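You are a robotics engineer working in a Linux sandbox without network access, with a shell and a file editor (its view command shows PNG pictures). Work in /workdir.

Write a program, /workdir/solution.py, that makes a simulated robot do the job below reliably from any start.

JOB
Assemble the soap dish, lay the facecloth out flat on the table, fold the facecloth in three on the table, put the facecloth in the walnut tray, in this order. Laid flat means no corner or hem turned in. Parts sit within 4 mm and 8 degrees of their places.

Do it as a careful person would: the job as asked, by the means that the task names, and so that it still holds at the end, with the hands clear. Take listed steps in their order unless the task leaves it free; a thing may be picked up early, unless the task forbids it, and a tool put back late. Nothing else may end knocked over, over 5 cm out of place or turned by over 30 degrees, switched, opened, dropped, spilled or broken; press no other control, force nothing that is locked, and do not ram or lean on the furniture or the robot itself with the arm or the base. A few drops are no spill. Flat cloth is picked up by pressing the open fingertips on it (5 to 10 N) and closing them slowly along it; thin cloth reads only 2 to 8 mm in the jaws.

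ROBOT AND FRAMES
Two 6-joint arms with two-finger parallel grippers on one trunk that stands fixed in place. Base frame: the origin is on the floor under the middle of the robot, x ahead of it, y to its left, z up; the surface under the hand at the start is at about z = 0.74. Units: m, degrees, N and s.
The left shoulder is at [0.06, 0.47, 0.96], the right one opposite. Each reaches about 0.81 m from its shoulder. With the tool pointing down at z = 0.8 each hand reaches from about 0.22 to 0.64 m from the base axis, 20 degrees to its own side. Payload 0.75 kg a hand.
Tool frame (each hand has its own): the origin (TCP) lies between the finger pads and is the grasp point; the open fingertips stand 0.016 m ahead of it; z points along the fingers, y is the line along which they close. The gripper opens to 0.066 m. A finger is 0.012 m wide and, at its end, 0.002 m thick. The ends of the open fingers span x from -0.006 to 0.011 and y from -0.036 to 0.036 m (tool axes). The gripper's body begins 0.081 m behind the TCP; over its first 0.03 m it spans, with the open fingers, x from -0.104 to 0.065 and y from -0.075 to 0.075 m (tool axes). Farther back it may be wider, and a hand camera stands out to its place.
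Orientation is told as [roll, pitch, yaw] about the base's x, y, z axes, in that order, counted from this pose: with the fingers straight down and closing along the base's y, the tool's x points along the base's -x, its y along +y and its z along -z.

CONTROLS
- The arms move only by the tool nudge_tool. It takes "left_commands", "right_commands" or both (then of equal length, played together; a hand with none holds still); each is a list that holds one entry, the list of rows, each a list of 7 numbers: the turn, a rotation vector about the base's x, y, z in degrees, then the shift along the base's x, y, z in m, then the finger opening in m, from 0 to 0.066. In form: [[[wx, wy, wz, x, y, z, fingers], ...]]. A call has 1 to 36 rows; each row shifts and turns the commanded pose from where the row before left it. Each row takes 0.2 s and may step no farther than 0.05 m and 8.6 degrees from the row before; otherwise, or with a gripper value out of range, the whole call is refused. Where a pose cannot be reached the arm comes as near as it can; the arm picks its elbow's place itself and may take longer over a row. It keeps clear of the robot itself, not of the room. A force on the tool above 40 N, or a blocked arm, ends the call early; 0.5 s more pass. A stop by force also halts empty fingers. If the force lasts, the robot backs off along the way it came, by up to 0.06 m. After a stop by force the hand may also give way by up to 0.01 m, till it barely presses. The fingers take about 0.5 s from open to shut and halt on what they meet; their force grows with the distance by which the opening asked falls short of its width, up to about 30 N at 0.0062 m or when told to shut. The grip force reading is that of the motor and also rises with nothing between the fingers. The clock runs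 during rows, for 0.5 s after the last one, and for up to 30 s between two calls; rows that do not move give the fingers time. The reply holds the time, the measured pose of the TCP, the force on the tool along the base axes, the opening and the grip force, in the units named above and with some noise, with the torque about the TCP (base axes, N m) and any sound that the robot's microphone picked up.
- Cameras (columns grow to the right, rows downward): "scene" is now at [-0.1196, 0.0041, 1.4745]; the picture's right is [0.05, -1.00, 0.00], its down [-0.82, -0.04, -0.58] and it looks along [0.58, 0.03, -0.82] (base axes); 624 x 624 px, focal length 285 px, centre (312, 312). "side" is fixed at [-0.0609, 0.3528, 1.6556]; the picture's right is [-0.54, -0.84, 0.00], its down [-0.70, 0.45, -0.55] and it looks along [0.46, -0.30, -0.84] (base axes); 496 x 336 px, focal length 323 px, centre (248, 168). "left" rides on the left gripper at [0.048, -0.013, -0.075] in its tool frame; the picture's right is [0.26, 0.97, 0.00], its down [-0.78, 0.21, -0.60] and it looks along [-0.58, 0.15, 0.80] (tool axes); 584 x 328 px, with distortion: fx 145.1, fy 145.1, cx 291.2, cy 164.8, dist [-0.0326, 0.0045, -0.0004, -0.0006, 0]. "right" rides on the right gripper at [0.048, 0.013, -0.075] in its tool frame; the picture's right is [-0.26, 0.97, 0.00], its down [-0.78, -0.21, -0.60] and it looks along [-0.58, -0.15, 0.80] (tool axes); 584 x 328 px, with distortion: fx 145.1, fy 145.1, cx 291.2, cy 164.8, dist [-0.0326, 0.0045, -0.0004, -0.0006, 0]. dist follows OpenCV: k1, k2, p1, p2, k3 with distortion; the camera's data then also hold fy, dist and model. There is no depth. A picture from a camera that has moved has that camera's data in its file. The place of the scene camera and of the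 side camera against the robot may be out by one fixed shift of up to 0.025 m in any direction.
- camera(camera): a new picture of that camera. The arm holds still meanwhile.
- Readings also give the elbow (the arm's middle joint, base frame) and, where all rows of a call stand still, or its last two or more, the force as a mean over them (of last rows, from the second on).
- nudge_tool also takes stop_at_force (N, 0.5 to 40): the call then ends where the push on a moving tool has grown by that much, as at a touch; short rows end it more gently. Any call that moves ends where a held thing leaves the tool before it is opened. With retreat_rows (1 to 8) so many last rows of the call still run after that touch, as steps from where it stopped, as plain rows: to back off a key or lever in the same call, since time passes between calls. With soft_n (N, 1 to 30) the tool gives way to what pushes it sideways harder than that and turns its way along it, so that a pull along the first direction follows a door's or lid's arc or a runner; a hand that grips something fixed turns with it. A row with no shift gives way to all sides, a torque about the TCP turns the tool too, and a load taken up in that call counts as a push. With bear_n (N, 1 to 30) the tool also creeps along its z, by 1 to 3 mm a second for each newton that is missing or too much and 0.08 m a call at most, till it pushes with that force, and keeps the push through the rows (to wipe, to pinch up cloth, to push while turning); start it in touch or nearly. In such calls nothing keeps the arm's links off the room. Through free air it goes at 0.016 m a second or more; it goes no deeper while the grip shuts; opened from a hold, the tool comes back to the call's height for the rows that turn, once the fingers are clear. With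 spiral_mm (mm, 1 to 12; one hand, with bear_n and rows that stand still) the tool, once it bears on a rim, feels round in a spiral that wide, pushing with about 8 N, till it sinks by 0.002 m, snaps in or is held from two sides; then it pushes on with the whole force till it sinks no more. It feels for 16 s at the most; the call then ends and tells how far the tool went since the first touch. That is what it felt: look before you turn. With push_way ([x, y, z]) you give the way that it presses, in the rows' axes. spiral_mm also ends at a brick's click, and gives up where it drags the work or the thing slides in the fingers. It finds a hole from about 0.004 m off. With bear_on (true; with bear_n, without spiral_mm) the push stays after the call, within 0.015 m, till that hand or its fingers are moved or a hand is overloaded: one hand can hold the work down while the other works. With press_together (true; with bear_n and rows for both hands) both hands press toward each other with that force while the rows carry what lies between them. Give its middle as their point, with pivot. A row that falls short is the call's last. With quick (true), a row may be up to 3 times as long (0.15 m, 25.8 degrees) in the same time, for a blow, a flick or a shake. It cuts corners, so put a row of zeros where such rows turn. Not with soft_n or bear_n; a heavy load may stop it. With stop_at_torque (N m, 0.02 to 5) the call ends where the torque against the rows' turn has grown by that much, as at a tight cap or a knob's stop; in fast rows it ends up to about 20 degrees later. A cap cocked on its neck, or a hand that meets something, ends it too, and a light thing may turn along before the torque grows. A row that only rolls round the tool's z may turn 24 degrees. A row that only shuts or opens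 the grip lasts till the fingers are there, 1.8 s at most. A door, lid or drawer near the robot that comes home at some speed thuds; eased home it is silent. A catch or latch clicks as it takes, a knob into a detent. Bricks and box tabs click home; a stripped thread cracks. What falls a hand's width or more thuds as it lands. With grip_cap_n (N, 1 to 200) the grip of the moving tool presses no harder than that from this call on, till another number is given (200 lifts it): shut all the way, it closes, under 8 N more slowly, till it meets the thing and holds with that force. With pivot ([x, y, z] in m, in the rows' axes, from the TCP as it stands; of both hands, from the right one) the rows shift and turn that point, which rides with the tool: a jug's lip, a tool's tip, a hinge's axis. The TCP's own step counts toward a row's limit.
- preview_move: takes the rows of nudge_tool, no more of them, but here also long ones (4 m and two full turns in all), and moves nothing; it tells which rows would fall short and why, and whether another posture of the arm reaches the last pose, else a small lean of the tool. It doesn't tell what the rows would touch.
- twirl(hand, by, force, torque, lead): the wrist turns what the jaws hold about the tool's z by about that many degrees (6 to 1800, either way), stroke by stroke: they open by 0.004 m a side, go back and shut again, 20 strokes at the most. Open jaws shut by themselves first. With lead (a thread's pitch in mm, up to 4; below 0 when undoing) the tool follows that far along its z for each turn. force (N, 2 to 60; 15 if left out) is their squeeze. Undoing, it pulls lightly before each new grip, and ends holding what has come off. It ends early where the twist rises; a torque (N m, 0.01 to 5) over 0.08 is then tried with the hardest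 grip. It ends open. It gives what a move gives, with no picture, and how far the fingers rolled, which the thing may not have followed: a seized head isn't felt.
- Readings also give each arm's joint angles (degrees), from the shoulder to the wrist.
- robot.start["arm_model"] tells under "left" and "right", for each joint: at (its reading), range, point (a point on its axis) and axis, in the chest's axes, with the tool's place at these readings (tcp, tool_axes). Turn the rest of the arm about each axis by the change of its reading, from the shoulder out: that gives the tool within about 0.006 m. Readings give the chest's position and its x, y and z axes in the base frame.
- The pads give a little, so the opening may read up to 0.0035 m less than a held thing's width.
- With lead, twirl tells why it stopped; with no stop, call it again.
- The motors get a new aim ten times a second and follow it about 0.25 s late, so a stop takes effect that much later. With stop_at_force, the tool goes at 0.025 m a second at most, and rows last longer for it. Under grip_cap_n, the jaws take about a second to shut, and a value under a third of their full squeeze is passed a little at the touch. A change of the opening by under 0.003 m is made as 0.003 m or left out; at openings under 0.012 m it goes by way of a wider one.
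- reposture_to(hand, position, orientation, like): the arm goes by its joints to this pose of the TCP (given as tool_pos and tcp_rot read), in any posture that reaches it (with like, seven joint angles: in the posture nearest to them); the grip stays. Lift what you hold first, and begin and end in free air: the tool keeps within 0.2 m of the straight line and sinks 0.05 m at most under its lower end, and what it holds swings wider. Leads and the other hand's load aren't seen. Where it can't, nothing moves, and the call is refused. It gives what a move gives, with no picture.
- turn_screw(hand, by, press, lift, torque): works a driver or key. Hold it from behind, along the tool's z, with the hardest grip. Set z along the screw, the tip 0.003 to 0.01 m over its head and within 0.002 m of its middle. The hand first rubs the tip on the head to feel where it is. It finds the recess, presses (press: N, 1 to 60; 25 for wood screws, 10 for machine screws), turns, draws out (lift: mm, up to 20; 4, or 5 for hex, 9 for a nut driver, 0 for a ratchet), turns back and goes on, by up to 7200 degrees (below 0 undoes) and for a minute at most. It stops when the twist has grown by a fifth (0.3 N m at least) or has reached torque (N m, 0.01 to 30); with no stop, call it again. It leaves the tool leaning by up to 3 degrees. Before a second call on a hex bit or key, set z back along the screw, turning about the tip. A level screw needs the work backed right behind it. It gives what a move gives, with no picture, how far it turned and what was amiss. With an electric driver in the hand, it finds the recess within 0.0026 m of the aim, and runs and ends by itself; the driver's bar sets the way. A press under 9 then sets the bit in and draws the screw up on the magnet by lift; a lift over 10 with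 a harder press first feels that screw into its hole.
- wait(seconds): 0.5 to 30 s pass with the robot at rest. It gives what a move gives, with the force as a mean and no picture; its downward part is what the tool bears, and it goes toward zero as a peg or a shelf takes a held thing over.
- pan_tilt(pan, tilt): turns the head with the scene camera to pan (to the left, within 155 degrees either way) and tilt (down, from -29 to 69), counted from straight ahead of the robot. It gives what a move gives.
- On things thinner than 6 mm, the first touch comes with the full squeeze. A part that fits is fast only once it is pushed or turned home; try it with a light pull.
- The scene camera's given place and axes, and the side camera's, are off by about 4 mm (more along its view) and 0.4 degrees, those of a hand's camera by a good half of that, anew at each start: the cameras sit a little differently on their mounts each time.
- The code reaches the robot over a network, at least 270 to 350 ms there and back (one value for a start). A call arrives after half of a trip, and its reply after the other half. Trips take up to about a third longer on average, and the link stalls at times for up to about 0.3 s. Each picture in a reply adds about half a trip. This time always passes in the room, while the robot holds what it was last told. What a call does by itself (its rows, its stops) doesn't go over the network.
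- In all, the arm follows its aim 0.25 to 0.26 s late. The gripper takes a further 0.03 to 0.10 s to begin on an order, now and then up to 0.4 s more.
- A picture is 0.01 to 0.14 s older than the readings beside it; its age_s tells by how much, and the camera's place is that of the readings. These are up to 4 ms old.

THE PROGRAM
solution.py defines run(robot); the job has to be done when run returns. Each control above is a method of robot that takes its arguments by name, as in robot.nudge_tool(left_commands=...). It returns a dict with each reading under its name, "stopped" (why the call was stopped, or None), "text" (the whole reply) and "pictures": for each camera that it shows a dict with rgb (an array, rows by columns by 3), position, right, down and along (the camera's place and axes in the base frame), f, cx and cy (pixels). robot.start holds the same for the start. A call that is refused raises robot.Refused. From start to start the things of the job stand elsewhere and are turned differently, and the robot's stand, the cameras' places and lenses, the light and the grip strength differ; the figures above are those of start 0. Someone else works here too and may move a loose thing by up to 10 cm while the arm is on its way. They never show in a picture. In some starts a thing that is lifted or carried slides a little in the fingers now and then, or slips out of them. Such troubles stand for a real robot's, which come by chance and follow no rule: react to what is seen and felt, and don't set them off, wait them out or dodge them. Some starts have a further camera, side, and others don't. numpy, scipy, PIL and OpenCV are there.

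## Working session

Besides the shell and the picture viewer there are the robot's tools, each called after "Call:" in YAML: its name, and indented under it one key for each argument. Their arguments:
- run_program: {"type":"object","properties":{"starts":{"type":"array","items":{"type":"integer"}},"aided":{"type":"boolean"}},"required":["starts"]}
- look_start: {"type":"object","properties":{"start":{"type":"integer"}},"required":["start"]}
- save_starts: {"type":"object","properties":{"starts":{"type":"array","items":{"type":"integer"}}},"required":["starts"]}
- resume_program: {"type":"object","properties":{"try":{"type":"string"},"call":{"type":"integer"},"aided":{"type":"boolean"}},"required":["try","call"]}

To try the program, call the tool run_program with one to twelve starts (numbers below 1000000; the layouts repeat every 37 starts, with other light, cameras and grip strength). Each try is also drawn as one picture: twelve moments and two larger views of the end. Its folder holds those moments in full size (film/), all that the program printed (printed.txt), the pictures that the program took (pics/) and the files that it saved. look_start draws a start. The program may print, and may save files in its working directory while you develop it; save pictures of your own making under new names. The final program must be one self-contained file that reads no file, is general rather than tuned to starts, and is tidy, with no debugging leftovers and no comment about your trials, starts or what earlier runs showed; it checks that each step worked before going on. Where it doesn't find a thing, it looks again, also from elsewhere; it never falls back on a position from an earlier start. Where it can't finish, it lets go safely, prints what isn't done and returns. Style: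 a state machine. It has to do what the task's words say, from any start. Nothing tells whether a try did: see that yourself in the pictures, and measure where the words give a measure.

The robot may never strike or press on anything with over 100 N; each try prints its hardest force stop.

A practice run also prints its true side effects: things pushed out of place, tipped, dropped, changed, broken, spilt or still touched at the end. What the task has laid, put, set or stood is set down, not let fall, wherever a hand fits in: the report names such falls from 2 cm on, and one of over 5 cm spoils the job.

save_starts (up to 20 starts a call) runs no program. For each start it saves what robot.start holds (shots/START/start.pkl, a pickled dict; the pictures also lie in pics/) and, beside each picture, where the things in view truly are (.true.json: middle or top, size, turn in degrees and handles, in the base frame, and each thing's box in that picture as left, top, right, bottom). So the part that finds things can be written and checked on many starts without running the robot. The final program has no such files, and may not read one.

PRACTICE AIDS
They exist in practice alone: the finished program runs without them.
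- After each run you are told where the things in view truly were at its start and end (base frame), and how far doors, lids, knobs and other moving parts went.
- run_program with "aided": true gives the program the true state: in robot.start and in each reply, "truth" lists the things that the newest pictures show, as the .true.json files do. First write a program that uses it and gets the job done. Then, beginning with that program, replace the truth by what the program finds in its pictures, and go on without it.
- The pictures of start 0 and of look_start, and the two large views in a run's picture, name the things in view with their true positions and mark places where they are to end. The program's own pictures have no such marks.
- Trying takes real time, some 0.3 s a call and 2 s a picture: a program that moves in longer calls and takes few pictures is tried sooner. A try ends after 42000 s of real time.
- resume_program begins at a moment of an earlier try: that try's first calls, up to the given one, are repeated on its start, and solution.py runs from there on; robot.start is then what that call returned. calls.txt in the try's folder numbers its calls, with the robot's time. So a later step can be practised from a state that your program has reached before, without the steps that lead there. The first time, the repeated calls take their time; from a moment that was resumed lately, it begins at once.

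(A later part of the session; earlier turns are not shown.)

```bash
cd /workdir && sed -n 520,1000p solution.py
```

```text
    def shifted(self, by):
        """The thing moved along its own axes."""
        return Thing(self.name, self.foot + self.axes @ by, self.axes)

    def within(self, origin, axes):
        """The same thing told in another frame."""
        return Thing(self.name, (self.foot - origin) @ axes, axes.T @ self.axes)

    def out_of(self, origin, axes):
        return Thing(self.name, origin + axes @ self.foot, axes @ self.axes)

    def corners(self, margin=0.0):
        half = self.shape.size[:2] / 2 + margin
        return self.foot[:2] + (np.array([[1, 1], [-1, 1], [-1, -1], [1, -1]]) * half) @ self.axes[:2, :2].T

    def distance(self, places):
        """How far places on the table lie outside its footprint."""
        own = np.abs((np.asarray(places)[..., :2] - self.foot[:2]) @ self.axes[:2, :2])
        beyond = own - self.shape.size[:2] / 2 + self.shape.corner
        return np.linalg.norm(np.maximum(beyond, 0), axis=-1) + np.minimum(beyond.max(-1), 0) - self.shape.corner


def search(view, name, foot_z, centre, reach, yaws=range(-90, 90, 6)):
    """Best match of a shape's pattern within `reach` of a place: (likeness up to 1, Thing)."""
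    shape = SHAPES[name]
    grain = 0.002 if shape.size[0] * shape.size[1] < 0.02 else 0.005
    half = np.round((shape.size[:2] / 2 + 5 * grain) / grain).astype(int)
    x, y = np.meshgrid(*[np.arange(-h, h + 1) * grain for h in half], indexing="ij")
    patterns = [shades(cv2.GaussianBlur(shape.pattern(x, y, g).astype(np.float32), (0, 0), 0.9)) for g in shape.grounds]
    whole = Plan(centre, reach + np.linalg.norm(half) * grain, grain)
    pixels = whole.pixels(view, foot_z + 0.8 * shape.size[2])
    clear = view.sample(view.clear, pixels)[..., None]
    seen = view.sample(view.shades, pixels)
    filled = np.where((clear > 0.9) & (whole.grid()[..., :1] < FARTHEST), seen, shades(shape.grounds[0]))
    best = (-1.0, None)
    for yaw in yaws:
        plan = Plan(centre, whole.middle * grain, grain, yaw)
        spin = cv2.getRotationMatrix2D((whole.middle,) * 2, -yaw, 1.0)
        image = cv2.warpAffine(filled, spin, filled.shape[:2], borderMode=cv2.BORDER_REPLICATE)
        span = int(reach / grain)
        low = whole.middle - span - half
        image = image[low[0]:image.shape[0] - low[0], low[1]:image.shape[1] - low[1]]
        mean = cv2.blur(image, tuple(2 * half[::-1] + 1))
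        spread = np.sqrt(np.maximum(cv2.blur(image * image, tuple(2 * half[::-1] + 1)) - mean * mean, 0).sum(2))
        spread = spread[half[0]:-half[0], half[1]:-half[1]]
        off_table = plan.beyond(low + half, spread.shape)
        for pattern in patterns:
            contrast = np.sqrt(pattern.var((0, 1)).sum())
            likeness = cv2.matchTemplate(image, pattern, cv2.TM_CCOEFF_NORMED)
            likeness *= np.minimum(spread / (0.6 * contrast), 1)
            hue = (mean[half[0]:-half[0], half[1]:-half[1]] - pattern.mean((0, 1)))[..., 1:]
            likeness -= np.maximum(np.linalg.norm(hue, axis=2) - 0.35, 0) + off_table
            cell = np.unravel_index(np.argmax(likeness), likeness.shape)
            if likeness[cell] > best[0]:
                best = (float(likeness[cell]), Thing(name, at(plan.places(low + half + cell), foot_z), rot_z(yaw)))
    return best


def search_tray(view, name, centre, reach):
    """Where a tray's footprint covers most of its colour, with bare table round it: (likeness, Thing)."""
    size, grain = SHAPES[name].size, 0.005
    plan = Plan(centre, reach + 0.23, grain)
    pixels = plan.pixels(view, TABLE + 0.7 * size[2])
    light, red, yellow = np.moveaxis(view.sample(view.shades, pixels) - view.wood, -1, 0)
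    if name == "walnut tray":
        tray, other = (light < -0.25) & (red > 0.08) & (red - yellow > 0.15), (light > -0.22) & (red > -0.7)
    else:
        tray, other = (yellow < -0.27) & (light > -0.75) & (red > -0.7), (yellow > -0.2) & (light > -1.0)
    seen = (view.sample(view.clear, pixels) > 0.9) & (plan.grid()[..., 0] < FARTHEST)
    votes = (tray.astype(np.float32) - other) * seen
    best = (-1.0, None)
    for yaw in range(-90, 90, 3):
        outside = (np.abs(Plan((0, 0), 0.23, grain, -yaw).grid()) - size[:2] / 2).max(-1)
        inner, ring = outside < 0, (outside >= 0) & (outside < 0.025)
        pattern = np.float32(0.65 * inner / inner.sum() - 0.35 * ring / ring.sum())
        likeness = cv2.matchTemplate(votes, pattern, cv2.TM_CCORR)
        likeness -= plan.beyond(len(inner) // 2, likeness.shape)
        cell = np.array(np.unravel_index(np.argmax(likeness), likeness.shape))
        if likeness.max() > best[0]:
            best = (float(likeness.max()), Thing(name, at(plan.places(cell + len(inner) // 2), TABLE), rot_z(yaw)))
    return best


def find_edges(view, thing, span):
    """Where the picture has an edge within `span` pixels of each point of a thing's outline.

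    Returns the points (in the thing's axes), the edges' pixels, their normals and their weights."""
    points, tangents, outward, weights = thing.shape.outline((view.eye - thing.foot) @ thing.axes)
    place = lambda p: view.pixels(thing.foot + p @ thing.axes.T)
    pixels = place(points)
    along = place(points + 0.001 * tangents) - pixels
    normals = along[:, ::-1] * [1, -1] / np.maximum(np.linalg.norm(along, axis=1, keepdims=True), 1e-9)
    normals *= np.where(np.einsum("ij,ij->i", normals, place(points + 0.001 * outward) - pixels) < 0, -1, 1)[:, None]
    offsets = np.arange(-span - 1.5, span + 1.51, 0.5)
    lines = pixels[:, None] + offsets[:, None] * normals[:, None]
    side = normals[:, None, ::-1] * [1, -1]
    colours = 12 + sum(view.sample(view.rgb, lines + k * side) for k in (-1, 0, 1)) / 3
    profile = thing.shape.profile(colours, view.wood)
    fall = profile[:, :-4] - profile[:, 4:]
    offsets = offsets[2:-2]
    peak = 1 + np.argmax((fall * np.exp(-0.5 * (offsets / span) ** 2))[:, 1:-1], axis=1)
    rows = np.arange(len(peak))
    before, height, after = (fall[rows, peak + k] for k in (-1, 0, 1))
    shift = offsets[peak] + 0.25 * np.clip((after - before) / np.maximum(2 * height - before - after, 1e-6), -2, 2)
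    clear = view.sample(view.clear, lines)[rows, peak + 2] * view.sample(view.clear, pixels[:, None])[:, 0] > 0.99
    weights = weights * np.clip(height / 0.15, 0, 1) * (height > 0.05)
    keep = clear & (weights > 0)
    return points[keep], (pixels + shift[:, None] * normals)[keep], normals[keep], weights[keep]


def fit(model, spread, spans=(8, 5, 3, 2), known=None):
    """Fits numbers, each 0 give or take its `spread`, so that outlines meet the pictures' edges.

    model(numbers) gives a list of (view, eye, camera axes, thing); `known` edges of theirs are met first.
    Returns the numbers and, for each of that list, its edges and the share of its outline that met them."""
    spread = np.asarray(spread, float)
    numbers = np.zeros(len(spread))

    def misses(x):
        return [np.einsum("ij,ij->i", view.pixels(t.foot + points @ t.axes.T, eye, axes) - pixels, normals)
                for (view, eye, axes, t), (points, pixels, normals, _) in zip(model(x * spread), edges)]

    for span, edges in [(s, known) for s in (60, 20, 6) if known] + [(s, None) for s in spans]:
        edges = edges or [find_edges(view.posed(eye, axes), t, span) for view, eye, axes, t in model(numbers * spread)]
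        weights = np.concatenate([e[3] for e in edges])
        now = np.concatenate(misses(numbers))
        slopes = np.stack([np.concatenate(misses(numbers + 1e-3 * e)) - now for e in np.eye(len(spread))], 1) / 1e-3
        change = np.zeros(len(spread))
        for scale in np.geomspace(span, span / 3, 6):
            trust = 0.5 * weights / (1 + ((now + slopes @ change) / scale) ** 2) ** 2
            normal = slopes.T @ (slopes * trust[:, None]) + np.eye(len(spread))
            change = -np.linalg.solve(normal, slopes.T @ (trust * now) + numbers)
        numbers = numbers + change
    shares = [float(edge[3][np.abs(miss) < 1.0].sum() / t.shape.outline((eye - t.foot) @ t.axes)[3].sum())
              for (_, eye, _, t), miss, edge in zip(model(numbers * spread), misses(numbers), edges)]
    return numbers * spread, edges, shares


def refine(view, thing, spread=(0.006, 0.006, 5.0), spans=(6, 4, 2)):
    """Fits a thing to a picture: (share of its outline that was met, Thing, edges)."""
    by, edges, shares = fit(lambda x: [(view, view.eye, view.axes, thing.moved(x))], spread, spans)
    return shares[0], thing.moved(by), edges[0]


# ---------------------------------------------------------------- the cameras and the arms' errors

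PARTS = ("dish", "rack", "soap")
TRAYS = ("grey tray", "walnut tray")
TRAY_FLOOR = TABLE + 0.006
LEAST_SCORE = {"dish": 0.92, "rack": 0.72, "soap": 0.72}    # any lit patch between shadows is somewhat like the dish
ASIDE = {h: (SHOULDER[h] + [0.2, side * 0.22, 0.09], pointing(side * 20)) for h, side in SIGN.items()}
JOINT_SPREAD = [1.5, 0.8, 1.0, 3.0, 2.0, 3.0]
MOUNT_SPREAD = {"scene": [0.015] * 3 + [0.4] * 3, "left": [0.0004] * 3 + [0.23] * 3, "right": [0.0004] * 3 + [0.23] * 3}


def viewpoint(hand, target, distance, yaw, lean=0.0, toward=180.0):
    """A pose from which the hand's camera sees `target` clear of the fingers, as near as the arm gets."""
    for _ in range(40):
        tool = pointing(yaw, lean, toward)
        position = target - tool @ [0.048 - 0.1 * distance, 0.0, distance - 0.075]
        if reachable(hand, position, tool):
            break
        outward = lean * way(toward) + 3 * way(heading(target - SHOULDER[hand]))
        lean, toward = np.linalg.norm(outward), heading(outward)
    return position, tool


def camera_pose(view, mounts, offsets):
    eye, axes = mounts[view.camera]
    if view.camera not in HANDS:
        return eye, axes
    position, tool = forward(view.camera, view.joints + offsets[view.camera])[:2]
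    return position + tool @ eye, axes @ tool.T


def nudged(pose, by):
    return pose[0] + by[:3], pose[1] @ turn(by[3:])


class Eyes:
    """Takes pictures and gives each the place that its camera truly had."""

    def __init__(self, arms):
        self.arms = arms
        views = {camera: View(arms.robot.start["pictures"][camera]) for camera in MOUNT_SPREAD}
        self.mounts = {"scene": (views["scene"].eye, views["scene"].axes)}
        self.given_mounts = {}
        for hand in HANDS:
            position, tool = arms.pose(hand)
            self.given_mounts[hand] = self.mounts[hand] = ((views[hand].eye - position) @ tool, views[hand].axes @ tool)

    def look(self, camera):
        return self.view(camera, self.arms.robot.camera(camera=camera)["pictures"][camera])

    def view(self, camera, picture):
        view = View(picture)
        view.camera = camera
        if camera in HANDS:
            eye, axes = self.given_mounts[camera]
            tool = view.axes.T @ axes
            view.joints = inverse(camera, view.eye - tool @ eye, tool)
            view.hide_fingers()
        view.eye, view.axes = camera_pose(view, self.mounts, self.arms.offsets)
        return view

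    def measure_mount(self, hand, views):
        """Finds a hand camera's true place on its tool from where it sees the open fingertips."""
        eye, axes = self.given_mounts[hand]
        tips = Thing("fingertips", np.zeros(3), np.eye(3))
        bare = [copy.copy(view) for view in views]
        for view in bare:
            view.clear = np.ones_like(view.clear)
        shift, _, shares = fit(lambda x: [(v, eye + x, axes, tips) for v in bare], [0.003] * 3, (12, 8, 5, 3, 2))
        if max(shares) > 0.5:
            self.mounts[hand] = (eye + shift, axes)

    def calibrate(self, views, things):
        """Finds the errors of both arms and of the scene camera with which all pictures show the same things.

        Returns the things where they truly are, and how much outline was met by each camera and of each thing."""
        for hand in HANDS:
            self.measure_mount(hand, [view for view in views if view.camera == hand])
        seen = []
        for view in views:
            view.eye, view.axes = camera_pose(view, self.mounts, self.arms.offsets)
            for thing in filter(view.shows, things.values()):
                found = find(view, thing.name, thing.foot, 0.08)
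                if found:
                    found = found.moved([0, 0, 180 * (found.axes[:, 0] @ thing.axes[:, 0] < 0)])
                    share, _, edges = refine_from_afar(view, found)
                    if share > 0.35:
                        seen.append((view, thing.name, edges))
        spread = np.r_[JOINT_SPREAD * 2, np.ravel(list(MOUNT_SPREAD.values())), [0.05, 0.05, 10.0] * len(things),
                       ([0.0003] * 3 + [0.06] * 3) * len(views)]

        def unpack(x):
            joints, mounts, moves, plays = np.split(x, np.cumsum([12, 18, 3 * len(things)]))
            return ({c: nudged(self.mounts[c], by) for c, by in zip(MOUNT_SPREAD, mounts.reshape(-1, 6))},
                    dict(zip(HANDS, joints.reshape(-1, 6))),
                    {n: things[n].moved(by) for n, by in zip(things, moves.reshape(-1, 3))}, plays.reshape(-1, 6))

        def model(x):
            mounts, offsets, placed, plays = unpack(x)
            poses = {view: nudged(camera_pose(view, mounts, offsets), play) for view, play in zip(views, plays)}
            return [(view, *poses[view], placed[name]) for view, name, _ in seen]

        met = dict.fromkeys([*MOUNT_SPREAD, *things], 0.0)
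        if not seen:
            return things, met
        numbers, _, shares = fit(model, spread, (3, 2), [edges for _, _, edges in seen])
        self.mounts, self.arms.offsets, placed, _ = unpack(numbers)
        for (view, name, _), share in zip(seen, shares):
            met[view.camera] += share
            met[name] += share * (view.camera in HANDS)
        return placed, met


def refine_from_afar(view, thing):
    """Fits a thing to a picture whose camera may not be quite where it is thought to be."""
    tilts = [0.008, 4.0, 4.0] if view.camera in HANDS else [0.012, 0.4, 0.4]
    return refine(view, thing, [0.01, 0.01, 4.0] + tilts, (8, 6, 4, 2))


def candidates(view, name, foot_z, centre, reach):
    """Yields the three best matches of a shape's pattern that don't overlap: (likeness, Thing)."""
    earlier = []
    for _ in range(3):
        likeness, thing = search(view.without(*earlier), name, foot_z, centre, reach)
        if thing is None:
            return
        earlier.append(thing)
        yield likeness, thing


def find(view, name, centre, reach, foot_z=TRAY_FLOOR, sure=False):
    """Roughly where a picture shows a thing, judged by its colours and by its outline, or None."""
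    if name in TRAYS:
        likeness, thing = search_tray(view, name, centre, reach)
        return thing if likeness > 0.4 else None
    scores = {}
    for likeness, thing in candidates(view, name, foot_z, centre, reach):
        scores[thing] = likeness + 0.5 * refine_from_afar(view, thing)[0]
        if scores[thing] > 1:
            return thing
    best = max(scores, key=scores.get, default=None)
    return best if best and not sure and scores[best] > LEAST_SCORE[name] else None


# ---------------------------------------------------------------- the cloth in a picture

LONG, SHORT = 0.32, 0.28
CLOTH_TOP = TABLE + 0.003


def cross(a, b):
    return a[..., 0] * b[..., 1] - a[..., 1] * b[..., 0]


def between(a, b, share):
    return a + share * (b - a)


class Tip:
    """A point of the cloth's outline where it turns: its place, its angle and the heading into the cloth."""

    def __init__(self, place, angle, inward, blunt=0.0, thickness=0.0):
        self.place, self.angle, self.inward, self.blunt, self.thickness = place, angle, inward, blunt, thickness

    def moved_to(self, place):
        return Tip(place, self.angle, self.inward, self.blunt, self.thickness)

    def doubt(self):
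        """Under 1 for what looks like a flat corner of the cloth."""
        return ((self.angle - 92) / 14) ** 2 + (max(self.blunt - 0.004, 0) / 0.003) ** 2


class Outline:
    """The cloth's outline on a level, as points STEP apart that run round it against the clock."""
    STEP = 0.002

    def __init__(self, view, points):
        self.view = view
        if cross(points, np.roll(points, -1, 0)).sum() < 0:
            points = points[::-1]
        points = np.vstack([points, points[:1]])
        run = np.r_[0, np.cumsum(np.linalg.norm(np.diff(points, axis=0), axis=1))]
        self.points = np.stack([np.interp(np.arange(0, run[-1], self.STEP), run, p) for p in points.T], 1)
        self.area = cross(self.points, np.roll(self.points, -1, 0)).sum() / 2

    def stretch(self, first, last):
        return self.points[np.arange(first, last + 1) % len(self.points)]

    def tips(self):
        ahead, back = (np.roll(self.points, k, 0) - self.points for k in (-12, 12))
        angles = np.degrees(np.arctan2(cross(ahead, back), (ahead * back).sum(1))) % 360
        tips = []
        for i in np.flatnonzero((angles == ndimage.minimum_filter1d(angles, 21, mode="wrap")) & (angles < 150)):
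            lines = []
            for side in (self.stretch(i + 3, i + 17), self.stretch(i - 17, i - 3)):
                along = np.linalg.svd(side - side.mean(0))[2][0]
                lines.append((side.mean(0), along * np.sign(along @ (side.mean(0) - self.points[i]))))
            (p, u), (q, v) = lines
            angle = np.degrees(np.arctan2(cross(u, v), u @ v)) % 360
            meet = p + u * cross(q - p, v) / max(cross(u, v), 0.1)
            blunt = np.linalg.norm(self.stretch(i - 5, i + 5) - meet, axis=1).min()
            place = meet if blunt < 0.006 else self.points[i]
            tips.append(Tip(place, angle, heading(u) + angle / 2, blunt))
        return tips

    def rectangle(self, along):
        """Its four sharpest tips, if it fills them: near left, far left, far right, near right along a heading."""
        tips = sorted(sorted(self.tips(), key=Tip.doubt)[:4], key=lambda t: (along - t.inward) % 360)
        if len(tips) < 4:
            return None
        corners = np.array([t.place for t in tips])
        spanned = cross(corners[2] - corners[0], corners[1] - corners[3]) / 2
        return tips if abs(self.area / max(spanned, 1e-6) - 1) < 0.08 else None

    def unevenness(self, corners):
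        """The strongest light or shade between four corners, as a ridge or a rolled hem makes it."""
        near_left, far_left, far_right, near_right = (tip.place for tip in corners)
        u, w = (share[..., None] for share in np.meshgrid(*[np.linspace(0.05, 0.95, 64)] * 2))
        places = between(between(near_left, far_left, u), between(near_right, far_right, u), w)
        light = self.view.sample(self.view.shades, self.view.pixels(np.dstack([places, CLOTH_TOP + 0 * u])))[..., 0]
        terms = np.dstack([u**i * w**j for i in range(3) for j in range(3 - i)])
        trend = terms @ np.linalg.lstsq(terms.reshape(-1, 6), light.ravel(), rcond=None)[0]
        return np.abs(cv2.GaussianBlur(light - trend, (0, 0), 1.5)).max()

    def flaw(self, corners):
        """Under 1 if the cloth lies flat between these corners. A rolled far hem looks shorter, wider and shaded."""
        left, far, right, near = sides(corners)
        return max((LONG + 0.003 - min(left, right)) / 0.005, (max(left, right) - LONG) / 0.02,
                   (SHORT - 0.005 - min(far, near)) / 0.008, (max(far, near) - SHORT + 0.001) / 0.004,
                   max(tip.doubt() for tip in corners) / 1.5, (self.unevenness(corners) - 0.05) / 0.04)

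    def strip(self):
        """The middles of both ends of the smallest box round it, and that box's length and width."""
        a, b, c, d = cv2.boxPoints(cv2.minAreaRect(np.float32(self.points * 1000))).astype(float) / 1000
        ends = max(((a + b) / 2, (c + d) / 2), ((b + c) / 2, (d + a) / 2), key=lambda e: np.linalg.norm(e[0] - e[1]))
        return ends, *sorted((np.linalg.norm(a - b), np.linalg.norm(b - c)), reverse=True)

    def folded_in_three(self, slack=0.0):
        _, length, width = self.strip()
        return (abs(length - SHORT - 0.005) < 0.022 + slack and 0.3 * LONG < width < 0.42 * LONG + slack
                and self.area > (0.85 - 2 * slack) * length * width)


def sides(tips):
    """The lengths of a rectangle's left, far, right and near side."""
    corners = np.array([t.place for t in tips])
    return np.linalg.norm(np.roll(corners, -1, 0) - corners, axis=1)


def greenness(view):
    """Near 0 on the table and on blue, under 0.2 on grey or white, but about 0.6 on the cloth."""
    light = cv2.GaussianBlur(view.rgb, (0, 0), 0.5) / np.exp(view.wood @ np.linalg.inv(MIX)).astype(np.float32)
    red, green, blue = np.moveaxis(light, -1, 0)
    return (green - red) / np.maximum(green, 0.2) * (blue < 2.1 * green)


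def find_cloth(view, z=CLOTH_TOP):
    """The Outline of the largest patch of the cloth's colour on the table, or None."""
    green = greenness(view)
    x, y, _ = view.on_level(np.indices(green.shape)[::-1].reshape(2, -1).T, z).T.reshape(3, *green.shape)
    labels, count = ndimage.label((green > 0.38) & (x > 0.1) & (x < FARTHEST + 0.1) & (np.abs(y) < 0.8))
    sizes = np.bincount(labels.ravel())[1:]
    if not count or sizes.max() < 200:
        return None
    near = cv2.dilate(np.uint8(labels == 1 + np.argmax(sizes)), np.ones((7, 7), np.uint8))
    fine = cv2.resize(green * near, None, fx=4, fy=4, interpolation=cv2.INTER_CUBIC) > 0.25
    cells = max(cv2.findContours(np.uint8(fine), cv2.RETR_EXTERNAL, cv2.CHAIN_APPROX_NONE)[0], key=len)[:, 0]
    pixels = ndimage.gaussian_filter1d((cells + 0.5) / 4 - 0.5, 2.0, axis=0, mode="wrap")
    return Outline(view, view.on_level(pixels, z)[:, :2])


def find_leaflet(view):
    """The places on the table that the white leaflet at the back stands on or hides."""
    plan = Plan((0.7, 0.0), 0.7, 0.01)
    light, red, yellow = np.moveaxis(view.sample(view.shades, plan.pixels(view, TABLE)) - view.wood, -1, 0)
    grid = plan.grid()
    white = (light > -0.15) & (yellow < -0.3) & (red > -0.7)
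    labels, count = ndimage.label(white & (np.abs(grid[..., 0] - 0.75) < 0.2))
    sizes = np.bincount(labels.ravel())[1:]
    return grid[np.isin(labels, 1 + np.flatnonzero(sizes > 30))] if count else np.zeros((0, 2))


# ---------------------------------------------------------------- finding the things on the table


class GiveUp(Exception):
    """The job can't be taken further."""


class Station:
    """The arms, the cameras and what is known of the things on the table."""

    def __init__(self, robot):
        self.arms = Arms(robot)
        self.eyes = Eyes(self.arms)
        self.things = {}
        self.leaflet = np.zeros((0, 2))
        self.hands_first = False

    def travel(self, goals, **options):
        """A move through free air, taken up again more slowly if it was stopped."""
        for step in (0.03, 0.02, 0.012):
            for hand in goals:
                self.arms.unflip(hand, *ASIDE[hand])
            if self.arms.go(goals, step=step, **options):
                return True
        return False

    def find_things(self, view):
        """Adds the things that a picture shows and that aren't known yet."""
        for name in ("soap", "dish", "rack") + TRAYS:
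            near = [t.foot for t in self.things.values() if "walnut tray" not in (name, t.name)]
            if name not in self.things:
                thing = find(view, name, *((near[0], 0.28) if near else ((MIDDLE, 0.0), 0.65)))
                if thing:
                    self.things[name] = thing

    def look_round(self):
        """Finds things with the scene camera and the hands' cameras, the later ones looking for what is missing."""
        self.travel(ASIDE, jaw=OPEN)
        scene = self.eyes.look("scene")
        if not self.hands_first:
            self.find_things(scene)
        for hand, target in (("left", (0.28, 0.24)), ("right", (0.36, -0.36)), ("left", (0.3, 0.05))):
            if len(self.things) < len(PARTS + TRAYS):
                self.travel({**ASIDE, hand: viewpoint(hand, at(target, TABLE), 0.3, 0, 15)})
                self.find_things(self.eyes.look(hand))
        if self.hands_first:
            self.find_things(scene)
        return scene

    def track(self, view, name):
        """Follows a tray that has been moved, and what is in it; whether it has."""
        known = self.things[name]
        share, found, _ = refine(view, search_tray(view, name, known.foot, 0.25)[1], (0.01, 0.01, 4.0), (8, 6, 4, 2))
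        shift = max(np.linalg.norm(found.foot - known.foot), 0.003 * abs(wrap(found.yaw - known.yaw, 180)))
```

```bash
cd /workdir && sed -n 1000,1440p solution.py
```

```text
        shift = max(np.linalg.norm(found.foot - known.foot), 0.003 * abs(wrap(found.yaw - known.yaw, 180)))
        if shift < 0.008 or share < max(refine(view, known, (0.002, 0.002, 0.5), (3, 2))[0] + 0.1, 0.33):
            return False
        found = found.moved([0, 0, 180 * (found.axes[:, 0] @ known.axes[:, 0] < 0)])
        for other, thing in self.things.items():
            if other == name or known.distance(thing.foot) < 0:
                self.things[other] = thing.within(known.foot, known.axes).out_of(found.foot, found.axes)
        return True

    def tour(self):
        """Pictures of both trays from each hand, for the calibration."""
        grey, walnut = (self.things[name].foot for name in TRAYS)
        views = []
        for poses in ({"left": (grey, 0.28, -5, 12), "right": (walnut, 0.36, 0, 22)},
                      {"left": (grey, 0.22, -35, 15, 90), "right": (walnut, 0.30, -65, 10, -60)},
                      {"left": (walnut, 0.48, 0, 35, -90)}, {"right": (grey, 0.36, 0, 30, 90)}):
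            self.travel({**ASIDE, **{hand: viewpoint(hand, *pose) for hand, pose in poses.items()}})
            views += [self.eyes.look(hand) for hand in poses]
        return views

    def moved_since(self, scene):
        """Whether any thing has been moved since this picture of the scene camera."""
        self.travel(ASIDE)
        later = self.eyes.look("scene")
        for name, thing in self.things.items():
            before, after = (find(view, name, thing.foot, 0.12) for view in (scene, later))
            if before and (after is None or np.linalg.norm(before.foot - after.foot) > 0.008):
                return True
        return False

    def survey(self):
        """Finds all rigid things and calibrates the arms and cameras on them; whether that worked.

        Where a thing is missing or no hand's camera confirms it, the next survey begins with the other cameras."""
        self.things = {}
        scene = self.look_round()
        if len(self.things) == len(PARTS + TRAYS):
            views = self.tour()
            if self.moved_since(scene):
                return False
            self.things, met = self.eyes.calibrate([scene] + views, self.things)
            confirmed = self.hands_first or all(met[name] for name in self.things)
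            if confirmed and min(met[camera] for camera in MOUNT_SPREAD) > 1.5:
                return True
        self.hands_first = not self.hands_first
        return False


# ---------------------------------------------------------------- taking hold

PAD = np.array([0.0044, 0.0, FINGERTIP])    # the middle between the fingertips, in the tool's axes
DECK_FRONT, DECK_TOP = 0.195, 0.83
RIM = 0.008
PINCH_OUTSIDE = 0.007                       # how far beside the cloth the outer finger is set down
CORNERS = np.array([[-1, 1], [1, 1], [1, -1], [-1, -1]]) / 2      # near left, far left, far right, near right
FULL_REACH = 0.71                           # farther from its shoulder than this, a wrist comes straight and may flip


def hand_points(opening):
    """Points that the fingertips sweep as they shut, and on the outside of the fingers and the gripper's body."""
    rings = [((-0.002, 0.011), y, FINGERTIP) for y in np.linspace(0, opening / 2 + 0.003, 5)]
    rings += [((-0.005, 0.011), opening / 2 + 0.009, 0.006), ((-0.008, 0.012), opening / 2 + 0.016, -0.004),
              ((-0.011, 0.013), opening / 2 + 0.02, -0.011), ((-0.015, 0.015), opening / 2 + 0.028, -0.025),
              ((0.04, 0.065), 0.03, -0.07), ((-0.04, 0.04), 0.075, -0.081), ((-0.104, 0.065), 0.04, -0.081)]
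    return np.array([(x, sign * y, z) for xs, y, z in rings for x in xs for sign in (1, -1)])


def yaw_of(tool):
    """The yaw that the tool would have if it were set upright by the shortest way."""
    return heading(-(turn(lean_of(tool) * unit(np.cross(tool[:, 2], -UP))) @ tool)[:, 0])


def pinch_opening(tip):
    return 0.054 if tip.thickness else 0.04


def tips_at(hand, place, yaw):
    """The pose that brings the fingertips to a place, or as near to it as the arm reaches."""
    outward = at(place - SHOULDER[hand], 0)
    place = place - max(np.linalg.norm(outward) - FULL_REACH, 0) * unit(outward)
    tool = reaching(hand, place + FINGERTIP * UP, yaw)
    return place - tool @ PAD, tool


class Handler(Station):
    """Knows where a hand fits, and pinches, carries and lets go of cloth."""
    unseen = np.zeros(2)        # the last tip that a hand's camera didn't show
    cramped = np.zeros(2)       # the last tip that, seen from close by, left the fingers no room
    misses = 0                  # pinches in a row that took nothing

    def room(self, places):
        """How far places on the table are from the nearest tray."""
        return np.minimum(*(self.things[name].distance(places) for name in TRAYS))

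    def leaflet_room(self, places):
        if not len(self.leaflet):
            return np.full(np.shape(places)[:-1], 1.0)
        return spatial.cKDTree(self.leaflet).query(np.asarray(places)[..., :2])[0]

    def fits(self, position, tool, opening, but=(), margin=0.004):
        """Whether a hand in this pose is clear of the deck, the leaflet, the trays and what is on the grey one."""
        points = position + hand_points(opening) @ tool.T
        height = points[:, 2] - TABLE
        blocked = (points[:, 0] < DECK_FRONT) & (points[:, 2] < DECK_TOP)
        blocked |= self.leaflet_room(points) < 0.02 - 0.1 * height
        for name in self.things.keys() - but:
            thing = self.things[name]
            distance = thing.distance(points)
            over = distance < 0.003 if name != "walnut tray" else np.abs(distance + RIM / 2) < RIM / 2 + 0.003
            blocked |= over & (points[:, 2] < thing.top[2] + margin)
        return not blocked.any()

    def floor(self, place):
        return TRAY_FLOOR if self.things["walnut tray"].distance(place) < 0 else TABLE

    def pinch_pose(self, hand, tip):
        """The best pose for pinching up a tip, one finger on the cloth and one beside it: (cost, pose or None)."""
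        if np.linalg.norm(tip.place - self.cramped) < 0.005:
            return np.inf, None
        opening = pinch_opening(tip)
        spot = tip.place + (opening / 2 - PINCH_OUTSIDE) * way(tip.inward)
        spot = at(spot, self.floor(spot) + 0.003 + tip.thickness / 2)
        slant = turn(np.degrees(np.arcsin(tip.thickness / opening)) * at(way(tip.inward - 90), 0))
        outward = heading(spot - SHOULDER[hand])
        skews = (0,) if tip.thickness else (0, 15, -15, 30, -30, 45, -45)
        for cost, skew, lean in sorted(((k / 30) ** 2 + (n / 30) ** 2, k, n) for k in skews for n in range(0, 49, 4)):
            yaw = wrap(tip.inward - 90 + skew, 180)
            tool = slant @ pointing(yaw, lean, outward + wrap(yaw - outward, 180))
            position = spot - tool @ PAD
            if reachable(hand, position, tool) and self.fits(position, tool, opening):
                return cost, (position, tool)
        return np.inf, None

    def choose_place(self, width=SHORT):
        """The corners of a free place on the table for the flat cloth, where the hands reach them best."""
        own = CORNERS * [LONG + SHORT - width, width]
        rim = np.vstack([np.linspace(own[i - 1], own[i], 15, endpoint=False) for i in (1, 2, 3, 0)])
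        centres = Plan((0.44, -0.06), 0.16, 0.005).grid().reshape(-1, 1, 2)
        shoulders = np.array([SHOULDER[h][:2] for h in ("left", "left", "right", "right")])
        best = (np.inf, None)
        for yaw in range(-21, 40, 3):
            places = centres + rim @ rot_z(yaw)[:2, :2].T
            corners = places[:, ::15]
            room = np.minimum(self.room(places), self.things["walnut tray"].distance(places) - 0.015).min(1)
            reach = np.linalg.norm(corners - shoulders, axis=2).max(1)
            cost = reach + 4 * np.maximum(reach - 0.66, 0) - 2 * np.minimum(room, 0.04) - 6 * np.minimum(room, 0.02)
            cost += 10 * np.maximum(0.26 - corners[..., 0].min(1), 0) + 3 * np.maximum(corners[..., 0].max(1) - 0.63, 0)
            cost += 3 * np.maximum(0.11 - self.leaflet_room(corners[:, 1:3]).min(1), 0)
            if cost.min() < best[0]:
                best = (cost.min(), corners[cost.argmin()])
        return best[1]

    def tips(self, hand):
        position, tool = self.arms.pose(hand)
        return position + tool @ PAD

    def holds(self, hand):
        return self.arms.width(hand) > 0.0012

    def seen_from_hand(self, hand, tip):
        """Where the hand's camera shows a tip of the cloth, or None if it has gone."""
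        outline = find_cloth(self.eyes.look(hand), self.floor(tip.place) + 0.003 + tip.thickness)
        if outline is None:
            return None
        alike = [t.place for t in outline.tips() if not tip.thickness]
        for places, within in ((alike, 0.025), (outline.points if tip.doubt() > 2 else [], 0.015 + tip.thickness)):
            seen = min(places, key=lambda place: np.linalg.norm(place - tip.place), default=None)
            if seen is not None and np.linalg.norm(seen - tip.place) < within:
                return seen
        return None

    def pinch(self, tips):
        """Pinches up a tip of the cloth with each of these hands, if it is still there; whether all hold it."""
        self.misses += 1
        poses = {h: self.pinch_pose(h, tip)[1] for h, tip in tips.items()}
        opening = max(map(pinch_opening, tips.values()))
        if None in poses.values():
            return False
        if not self.travel({h: (p + 0.07 * UP, tool) for h, (p, tool) in poses.items()}, jaw=opening):
            return False
        for hand, tip in tips.items():
            seen = self.seen_from_hand(hand, tip)
            if seen is not None:
                poses[hand] = (poses[hand][0] + at(seen - tip.place, 0), poses[hand][1])
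            elif np.linalg.norm(tip.place - self.unseen) > 0.01:
                self.unseen = tip.place
                return False
            if not self.fits(*poses[hand], opening):
                poses[hand] = self.pinch_pose(hand, tip.moved_to(tip.place if seen is None else seen))[1]
                if poses[hand] is None:
                    self.cramped = tip.place
                    return False
        self.arms.go({h: (p + 0.03 * UP, tool) for h, (p, tool) in poses.items()}, step=0.02)
        self.arms.go({h: (p + 0.006 * UP, tool) for h, (p, tool) in poses.items()}, step=0.012)
        return self.press_and_close(tips, opening)

    def press_and_close(self, hands, opening):
        self.arms.jaws(hands, opening, 5, bear_n=7)
        closing = [[0.0] * 6 + [w] for w in np.r_[np.arange(opening - 0.005, 0.013, -0.005), 0.0, 0.0]]
        if not self.arms.send(dict.fromkeys(hands, closing), bear_n=7):
            self.arms.jaws(hands, 0.0, 2)
        if not all(map(self.holds, hands)):
            return False
        self.misses = 0
        return True

    def carry(self, paths, **options):
        """paths: for each hand a list of (place of the fingertips, yaw). Whether all hands still hold the cloth.

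        After a stop, hands that still hold it go on to the paths' ends."""
        paths = {h: [tips_at(h, *stop) for stop in path] for h, path in paths.items()}
        for _ in range(3):
            if self.arms.follow(paths, **options) or not any(map(self.holds, paths)):
                break
            paths = {h: path[-1:] for h, path in paths.items()}
        return all(map(self.holds, paths))

    def let_go(self, hands, opening=0.03):
        self.arms.jaws(hands, opening, 2)
        self.arms.go({h: (self.arms.position(h) + max(TABLE + 0.1 - self.tips(h)[2], 0.0) * UP, self.arms.tool(h))
                      for h in hands}, step=0.015)


# ---------------------------------------------------------------- working the cloth

LOW = TABLE + 0.012
DRAG_HEIGHT = TABLE + 0.025
CLOTH_REACH = 0.68
DISH_BERTH = 0.12               # how far a dragged corner keeps from the dish, so that the cloth clears the soap
STRIP_THICKNESS, HANG = 0.012, SHORT - 0.025
LAYING = [(-0.131, -0.007, 0.29), (-0.131, -0.007, 0.243), (-0.049, -0.003, 0.198), (0.009, 0.0, 0.148),
          (0.057, 0.002, 0.096), (0.089, 0.003, 0.048), (0.104, 0.004, 0.02)]   # from the middle of the tray's floor
BRUSH = 0.07                    # how far the hanging hem is drawn over the table, so that it trails
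INSET = 0.013                   # how far inside the cloth's side the fingers hold a corner
FLOP = 0.042                    # how far ahead of the fingers a carried corner comes to lie


class ClothWork(Handler):
    """Drags, spreads, folds and stows the cloth."""
    thin_grips = 0
    slipped = False             # whether the folded cloth left the fingers before it was laid down

    def look_at_cloth(self, z=CLOTH_TOP):
        """The cloth's outline, from the hands' cameras if the scene camera doesn't show it, or None."""
        self.travel(ASIDE)
        scene = self.eyes.look("scene")
        self.leaflet = find_leaflet(scene)
        for name in TRAYS:
            self.track(scene, name)
        outline = find_cloth(scene, z)
        for hand in HANDS:
            if outline is None:
                self.travel({hand: viewpoint(hand, at((MIDDLE, 0.25 * SIGN[hand]), TABLE), 0.3, 0, 15)})
                outline = find_cloth(self.eyes.look(hand), z)
                self.travel(ASIDE)
        return outline

    def best_pair(self, outline, avoid):
        """The two tips that most likely are neighbouring corners which the hands can take: (cost, tips by hand)."""
        tips = [t for t in outline.tips() if t.doubt() < 6]
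        costs = {(h, t): self.pinch_pose(h, t)[0] for h in HANDS for t in tips}
        best = (np.inf, None)
        for left in tips:
            for right in tips:
                line = left.place - right.place
                span = np.linalg.norm(line)
                if 0.17 < span < LONG + 0.02 and abs(wrap(heading(line) - 90)) < 110:
                    cost = left.doubt() + right.doubt() + 0.5 * (costs["left", left] + costs["right", right])
                    cost += max(SHORT - 0.02 - span, 0) / 0.02 + abs(wrap(heading(line) - 90)) / 90
                    cost += (span > SHORT + 0.015) * (6.0 if outline.area > 0.88 * LONG * SHORT else 2.0)
                    cost += abs(abs(wrap(left.inward - right.inward)) - 90) / 30
                    cost += 3.0 * all(np.linalg.norm(t.place - avoid, axis=1).min() < 0.08 for t in (left, right))
                    if cost < best[0]:
                        best = (cost, {"left": left, "right": right})
        return best

    def best_drag(self, outline, place):
        """The tip, the hand and the path by which the cloth is best drawn open toward a corner of its place."""
        best = (np.inf, None)
        for tip in outline.tips():
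            for hand in HANDS:
                cost = min(tip.doubt(), 6) + 0.5 * self.pinch_pose(hand, tip)[0]
                for corner in between(place, place.mean(0), 0.15):
                    path = [tip.place, corner]
                    via = between(place[1], place[2], 0.3) + 0.08 * unit(place[0] - place[1])
                    passes_tray = self.things["grey tray"].distance(np.linspace(*path, 20)).min() < 0.12
                    if passes_tray and tip.place[1] > via[1] > corner[1]:
                        path.insert(1, via)
                    places = np.vstack([np.linspace(a, b, 12)[1:] for a, b in zip(path, path[1:])])
                    within = np.linalg.norm(places - SHOULDER[hand][:2], axis=1) < CLOTH_REACH
                    places = places[:np.argmin(np.r_[within, False])]
                    run = np.linalg.norm(places[-1] - tip.place) if len(places) else 0.0
                    if run > 0.05:
                        total = cost + (wrap(heading(places[0] - tip.place) - tip.inward - 180) / 45) ** 2 - 6 * run
                        total += 100 * np.maximum(DISH_BERTH - self.things["dish"].distance(places), 0).mean()
                        if total < best[0]:
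                            best = (total, (hand, tip, places))
        return best[1]

    def drag(self, hand, tip, places):
        start, yaw = self.tips(hand), yaw_of(self.arms.tool(hand))
        spin = np.clip(wrap(heading(places[-1] - places[max(len(places) - 4, 0)]) - tip.inward - 180), -45, 45)
        stops = [(at(start, self.height_over(start)), yaw)]
        stops += [(at(p, self.height_over(p)), yaw + spin * k / len(places)) for k, p in enumerate(places) if k % 2]
        self.carry({hand: stops + [(at(places[-1], LOW), yaw + spin)]})

    def hang_out(self, hand):
        """Lifts what the hand holds till the cloth hangs, and lays it down slantwise across its place."""
        place, start, yaw = self.choose_place(), self.tips(hand), yaw_of(self.arms.tool(hand))
        first, last = between(place[[1, 3] if hand == "left" else [2, 0]], place.mean(0), 0.2)
        stops = [(start, 0.3), (first, 0.4), (between(first, last, 0.2), 0.3), (last, 0.04), (last, LOW - TABLE)]
        self.carry({hand: [(at(xy, TABLE + z), yaw * (k == 0)) for k, (xy, z) in enumerate(stops)]})

    def grab(self, outline):
        """Takes a heap as near its middle as the fingers fit; the hand that holds it, or None."""
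        grid = Plan(outline.points.mean(0), 0.15, 0.01).grid().reshape(-1, 2)
        depths = [cv2.pointPolygonTest(np.float32(outline.points), tuple(spot), True) for spot in grid]
        for spot in grid[np.argsort(depths)[:-60:-1]]:
            hand = "left" if spot[1] > 0 else "right"
            for yaw in (0, 45, -45, 90):
                position, tool = tips_at(hand, at(spot, self.floor(spot) + 0.003), yaw)
                if lean_of(tool) < 40 and self.fits(position, tool, 0.05):
                    self.travel({hand: (position + 0.12 * UP, tool)}, jaw=0.05)
                    self.arms.go({hand: (position + 0.02 * UP, tool)}, step=0.012, free=False, stop_at_force=15)
                    return hand if self.press_and_close([hand], 0.05) else None
        return None

    def loosen(self, outline, hang):
        """Opens the cloth further with one hand, by dragging it or by letting it hang."""
        drag = self.best_drag(outline, self.choose_place()) if self.misses < 2 else None
        if drag is None:
            self.misses = 0
            hand = self.grab(find_cloth(outline.view, TABLE + 0.025) or outline)
            if hand:
                self.hang_out(hand)
        else:
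            hand, tip, places = drag
            held = self.pinch({hand: tip})
            if held and hang:
                self.hang_out(hand)
            elif held:
                self.drag(hand, tip, places)
        self.let_go(HANDS)

    def height_over(self, place):
        """How high the fingertips pass over a place when they drag the cloth."""
        if self.things["grey tray"].distance(place) < 0.04:
            return TABLE + 0.08
        return DRAG_HEIGHT + 0.025 * (self.things["walnut tray"].distance(place) < 0.03)

    def spread(self, tips):
        """Lifts the cloth by two corners, lets it hang and lays it down toward the robot. Returns where they lie."""
        line = tips["left"].place - tips["right"].place
        width = LONG if np.linalg.norm(line) > SHORT + 0.015 else SHORT
        place = self.choose_place(width)
        if self.pinch(tips):
            along, across = unit(place[1] - place[0]), heading(place[0] - place[3])
            near = between(place[0], place[3], 0.5)
            if way(tips["left"].inward) @ way(heading(line) - 90) < 0:
                near = near + 0.025 * along
            middle = between(tips["left"].place, tips["right"].place, 0.5)
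            yaws = {h: yaw_of(self.arms.tool(h)) for h in HANDS}
            hang = LONG + SHORT - width - 0.02

            def stops(centre, z, share=1.0):
                spin = share * wrap(across - heading(line))
                half = between(np.linalg.norm(line) - 0.03, width - 0.03, share) / 2 * way(heading(line) + spin)
                return {h: (at(centre + SIGN[h] * half, z), np.clip(yaws[h] + spin, -75, 75)) for h in HANDS}

            brush = np.clip(self.leaflet_room(place[1:3]).min() - 0.03, 0.02, BRUSH)
            top = near + (hang + brush) * along
            rise = [stops(middle, TABLE + 0.06, 0.0)]
            rise += [stops(between(middle, top, k), TABLE + between(0.06, hang + 0.04, k), k)
                     for k in (0.33, 0.67, 1.0)]
            fall = [stops(top, TABLE + hang + 0.015), stops(near + (hang - 0.01) * along, TABLE + hang - 0.02),
                    stops(near + 0.06 * along, TABLE + 0.045), stops(near + 0.025 * along, LOW)]
            for leg in (rise, fall):
                if any(map(self.holds, HANDS)):
                    self.carry({h: [stop[h] for stop in leg] for h in HANDS})
        self.let_go(HANDS)
        return place[[0, 3]]

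    def fold(self, taken, opposite, share, floor):
        """Carries a left and a right corner a share of the way to the opposite ones and lays them on a floor."""
        if self.pinch(dict(zip(HANDS, taken))):
            goals = [between(start.place, end.place, share) for start, end in zip(taken, opposite)]
            paths = {}
            for hand, tip, goal, other in zip(HANDS, taken, goals, goals[::-1]):
                start, yaw = self.tips(hand)[:2], yaw_of(self.arms.tool(hand))
                end = goal + INSET * unit(other - goal) - FLOP * unit(goal - tip.place)
                paths[hand] = [(at(between(start, end, part), floor + z), yaw)
                               for part, z in ((0.1, 0.035), (0.5, 0.08), (0.8, 0.04), (1.0, 0.012))]
            self.carry({h: path[:-1] for h, path in paths.items()}, step=0.02)
            self.carry({h: path[-1:] for h, path in paths.items()}, step=0.012)
        self.let_go(HANDS)

    def stow(self, ends):
        """Takes the folded cloth by one end, lets it hang and lays it along the walnut tray, the same side up.

        If the tray leaves the fingers no room, it draws the cloth away from it instead. False if it can do neither."""
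        tips = [Tip(head, 180, heading(tail - head), thickness=STRIP_THICKNESS) for head, tail in (ends, ends[::-1])]
        tips.sort(key=lambda tip: abs(wrap(tip.inward - 135)))
        near_tray = self.things["walnut tray"].distance(between(*ends, 0.5)) < 0.05
        for head in tips if near_tray else tips[:1]:
            if self.pinch_pose("right", head)[1] is not None:
                if self.pinch({"right": head}) and self.has_all_layers():
                    self.slipped = not self.lift_and_lay(head)
                self.let_go(["right"])
                return True
        if near_tray or self.pinch_pose("left", tips[1])[1] is None:
            return False
        if self.pinch({"left": tips[1]}):
            start, yaw = self.tips("left")[:2], yaw_of(self.arms.tool("left"))
            away = [(at(start - run * way(tips[1].inward), LOW + 0.005), yaw) for run in (0.005, 0.04)]
            self.carry({"left": away}, step=0.01)
        self.let_go(["left"])
        return True

    def has_all_layers(self):
        """Whether the right hand's grip is as thick as the folded cloth; after each thin one it asks for less."""
        enough = self.arms.width("right") > 0.008 - 0.0012 * self.thin_grips
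        self.thin_grips += not enough
        return enough

    def lift_and_lay(self, head):
        start, yaw = self.tips("right"), yaw_of(self.arms.tool("right"))
        above = start[:2] + 0.75 * HANG * way(head.inward)
        rise = [(at(xy, TABLE + z), yaw) for xy, z in ((start, 0.05), (above, 0.9 * HANG), (above, HANG + 0.06))]
        return self.carry({"right": rise}, step=0.02) and self.lay_in_tray(yaw - head.inward)

    def lay_in_tray(self, skew):
        """skew: the yaw of the hand less the heading in which the strip lay from it."""
        for _ in range(3):
            tray, yaw = self.things["walnut tray"], yaw_of(self.arms.tool("right"))
            over, *down = [(at(tray.foot, TRAY_FLOOR) + rot_z(tray.yaw) @ stop, wrap(tray.yaw + 180 + skew))
                           for stop in LAYING]
            halfway = (between(self.tips("right"), over[0], 0.5), between(yaw, over[1], 0.5))
            if not self.carry({"right": [halfway, over]}, step=0.02, twist=5.0):
                return False
            if not self.track(self.eyes.look("scene"), "walnut tray"):
                break
```

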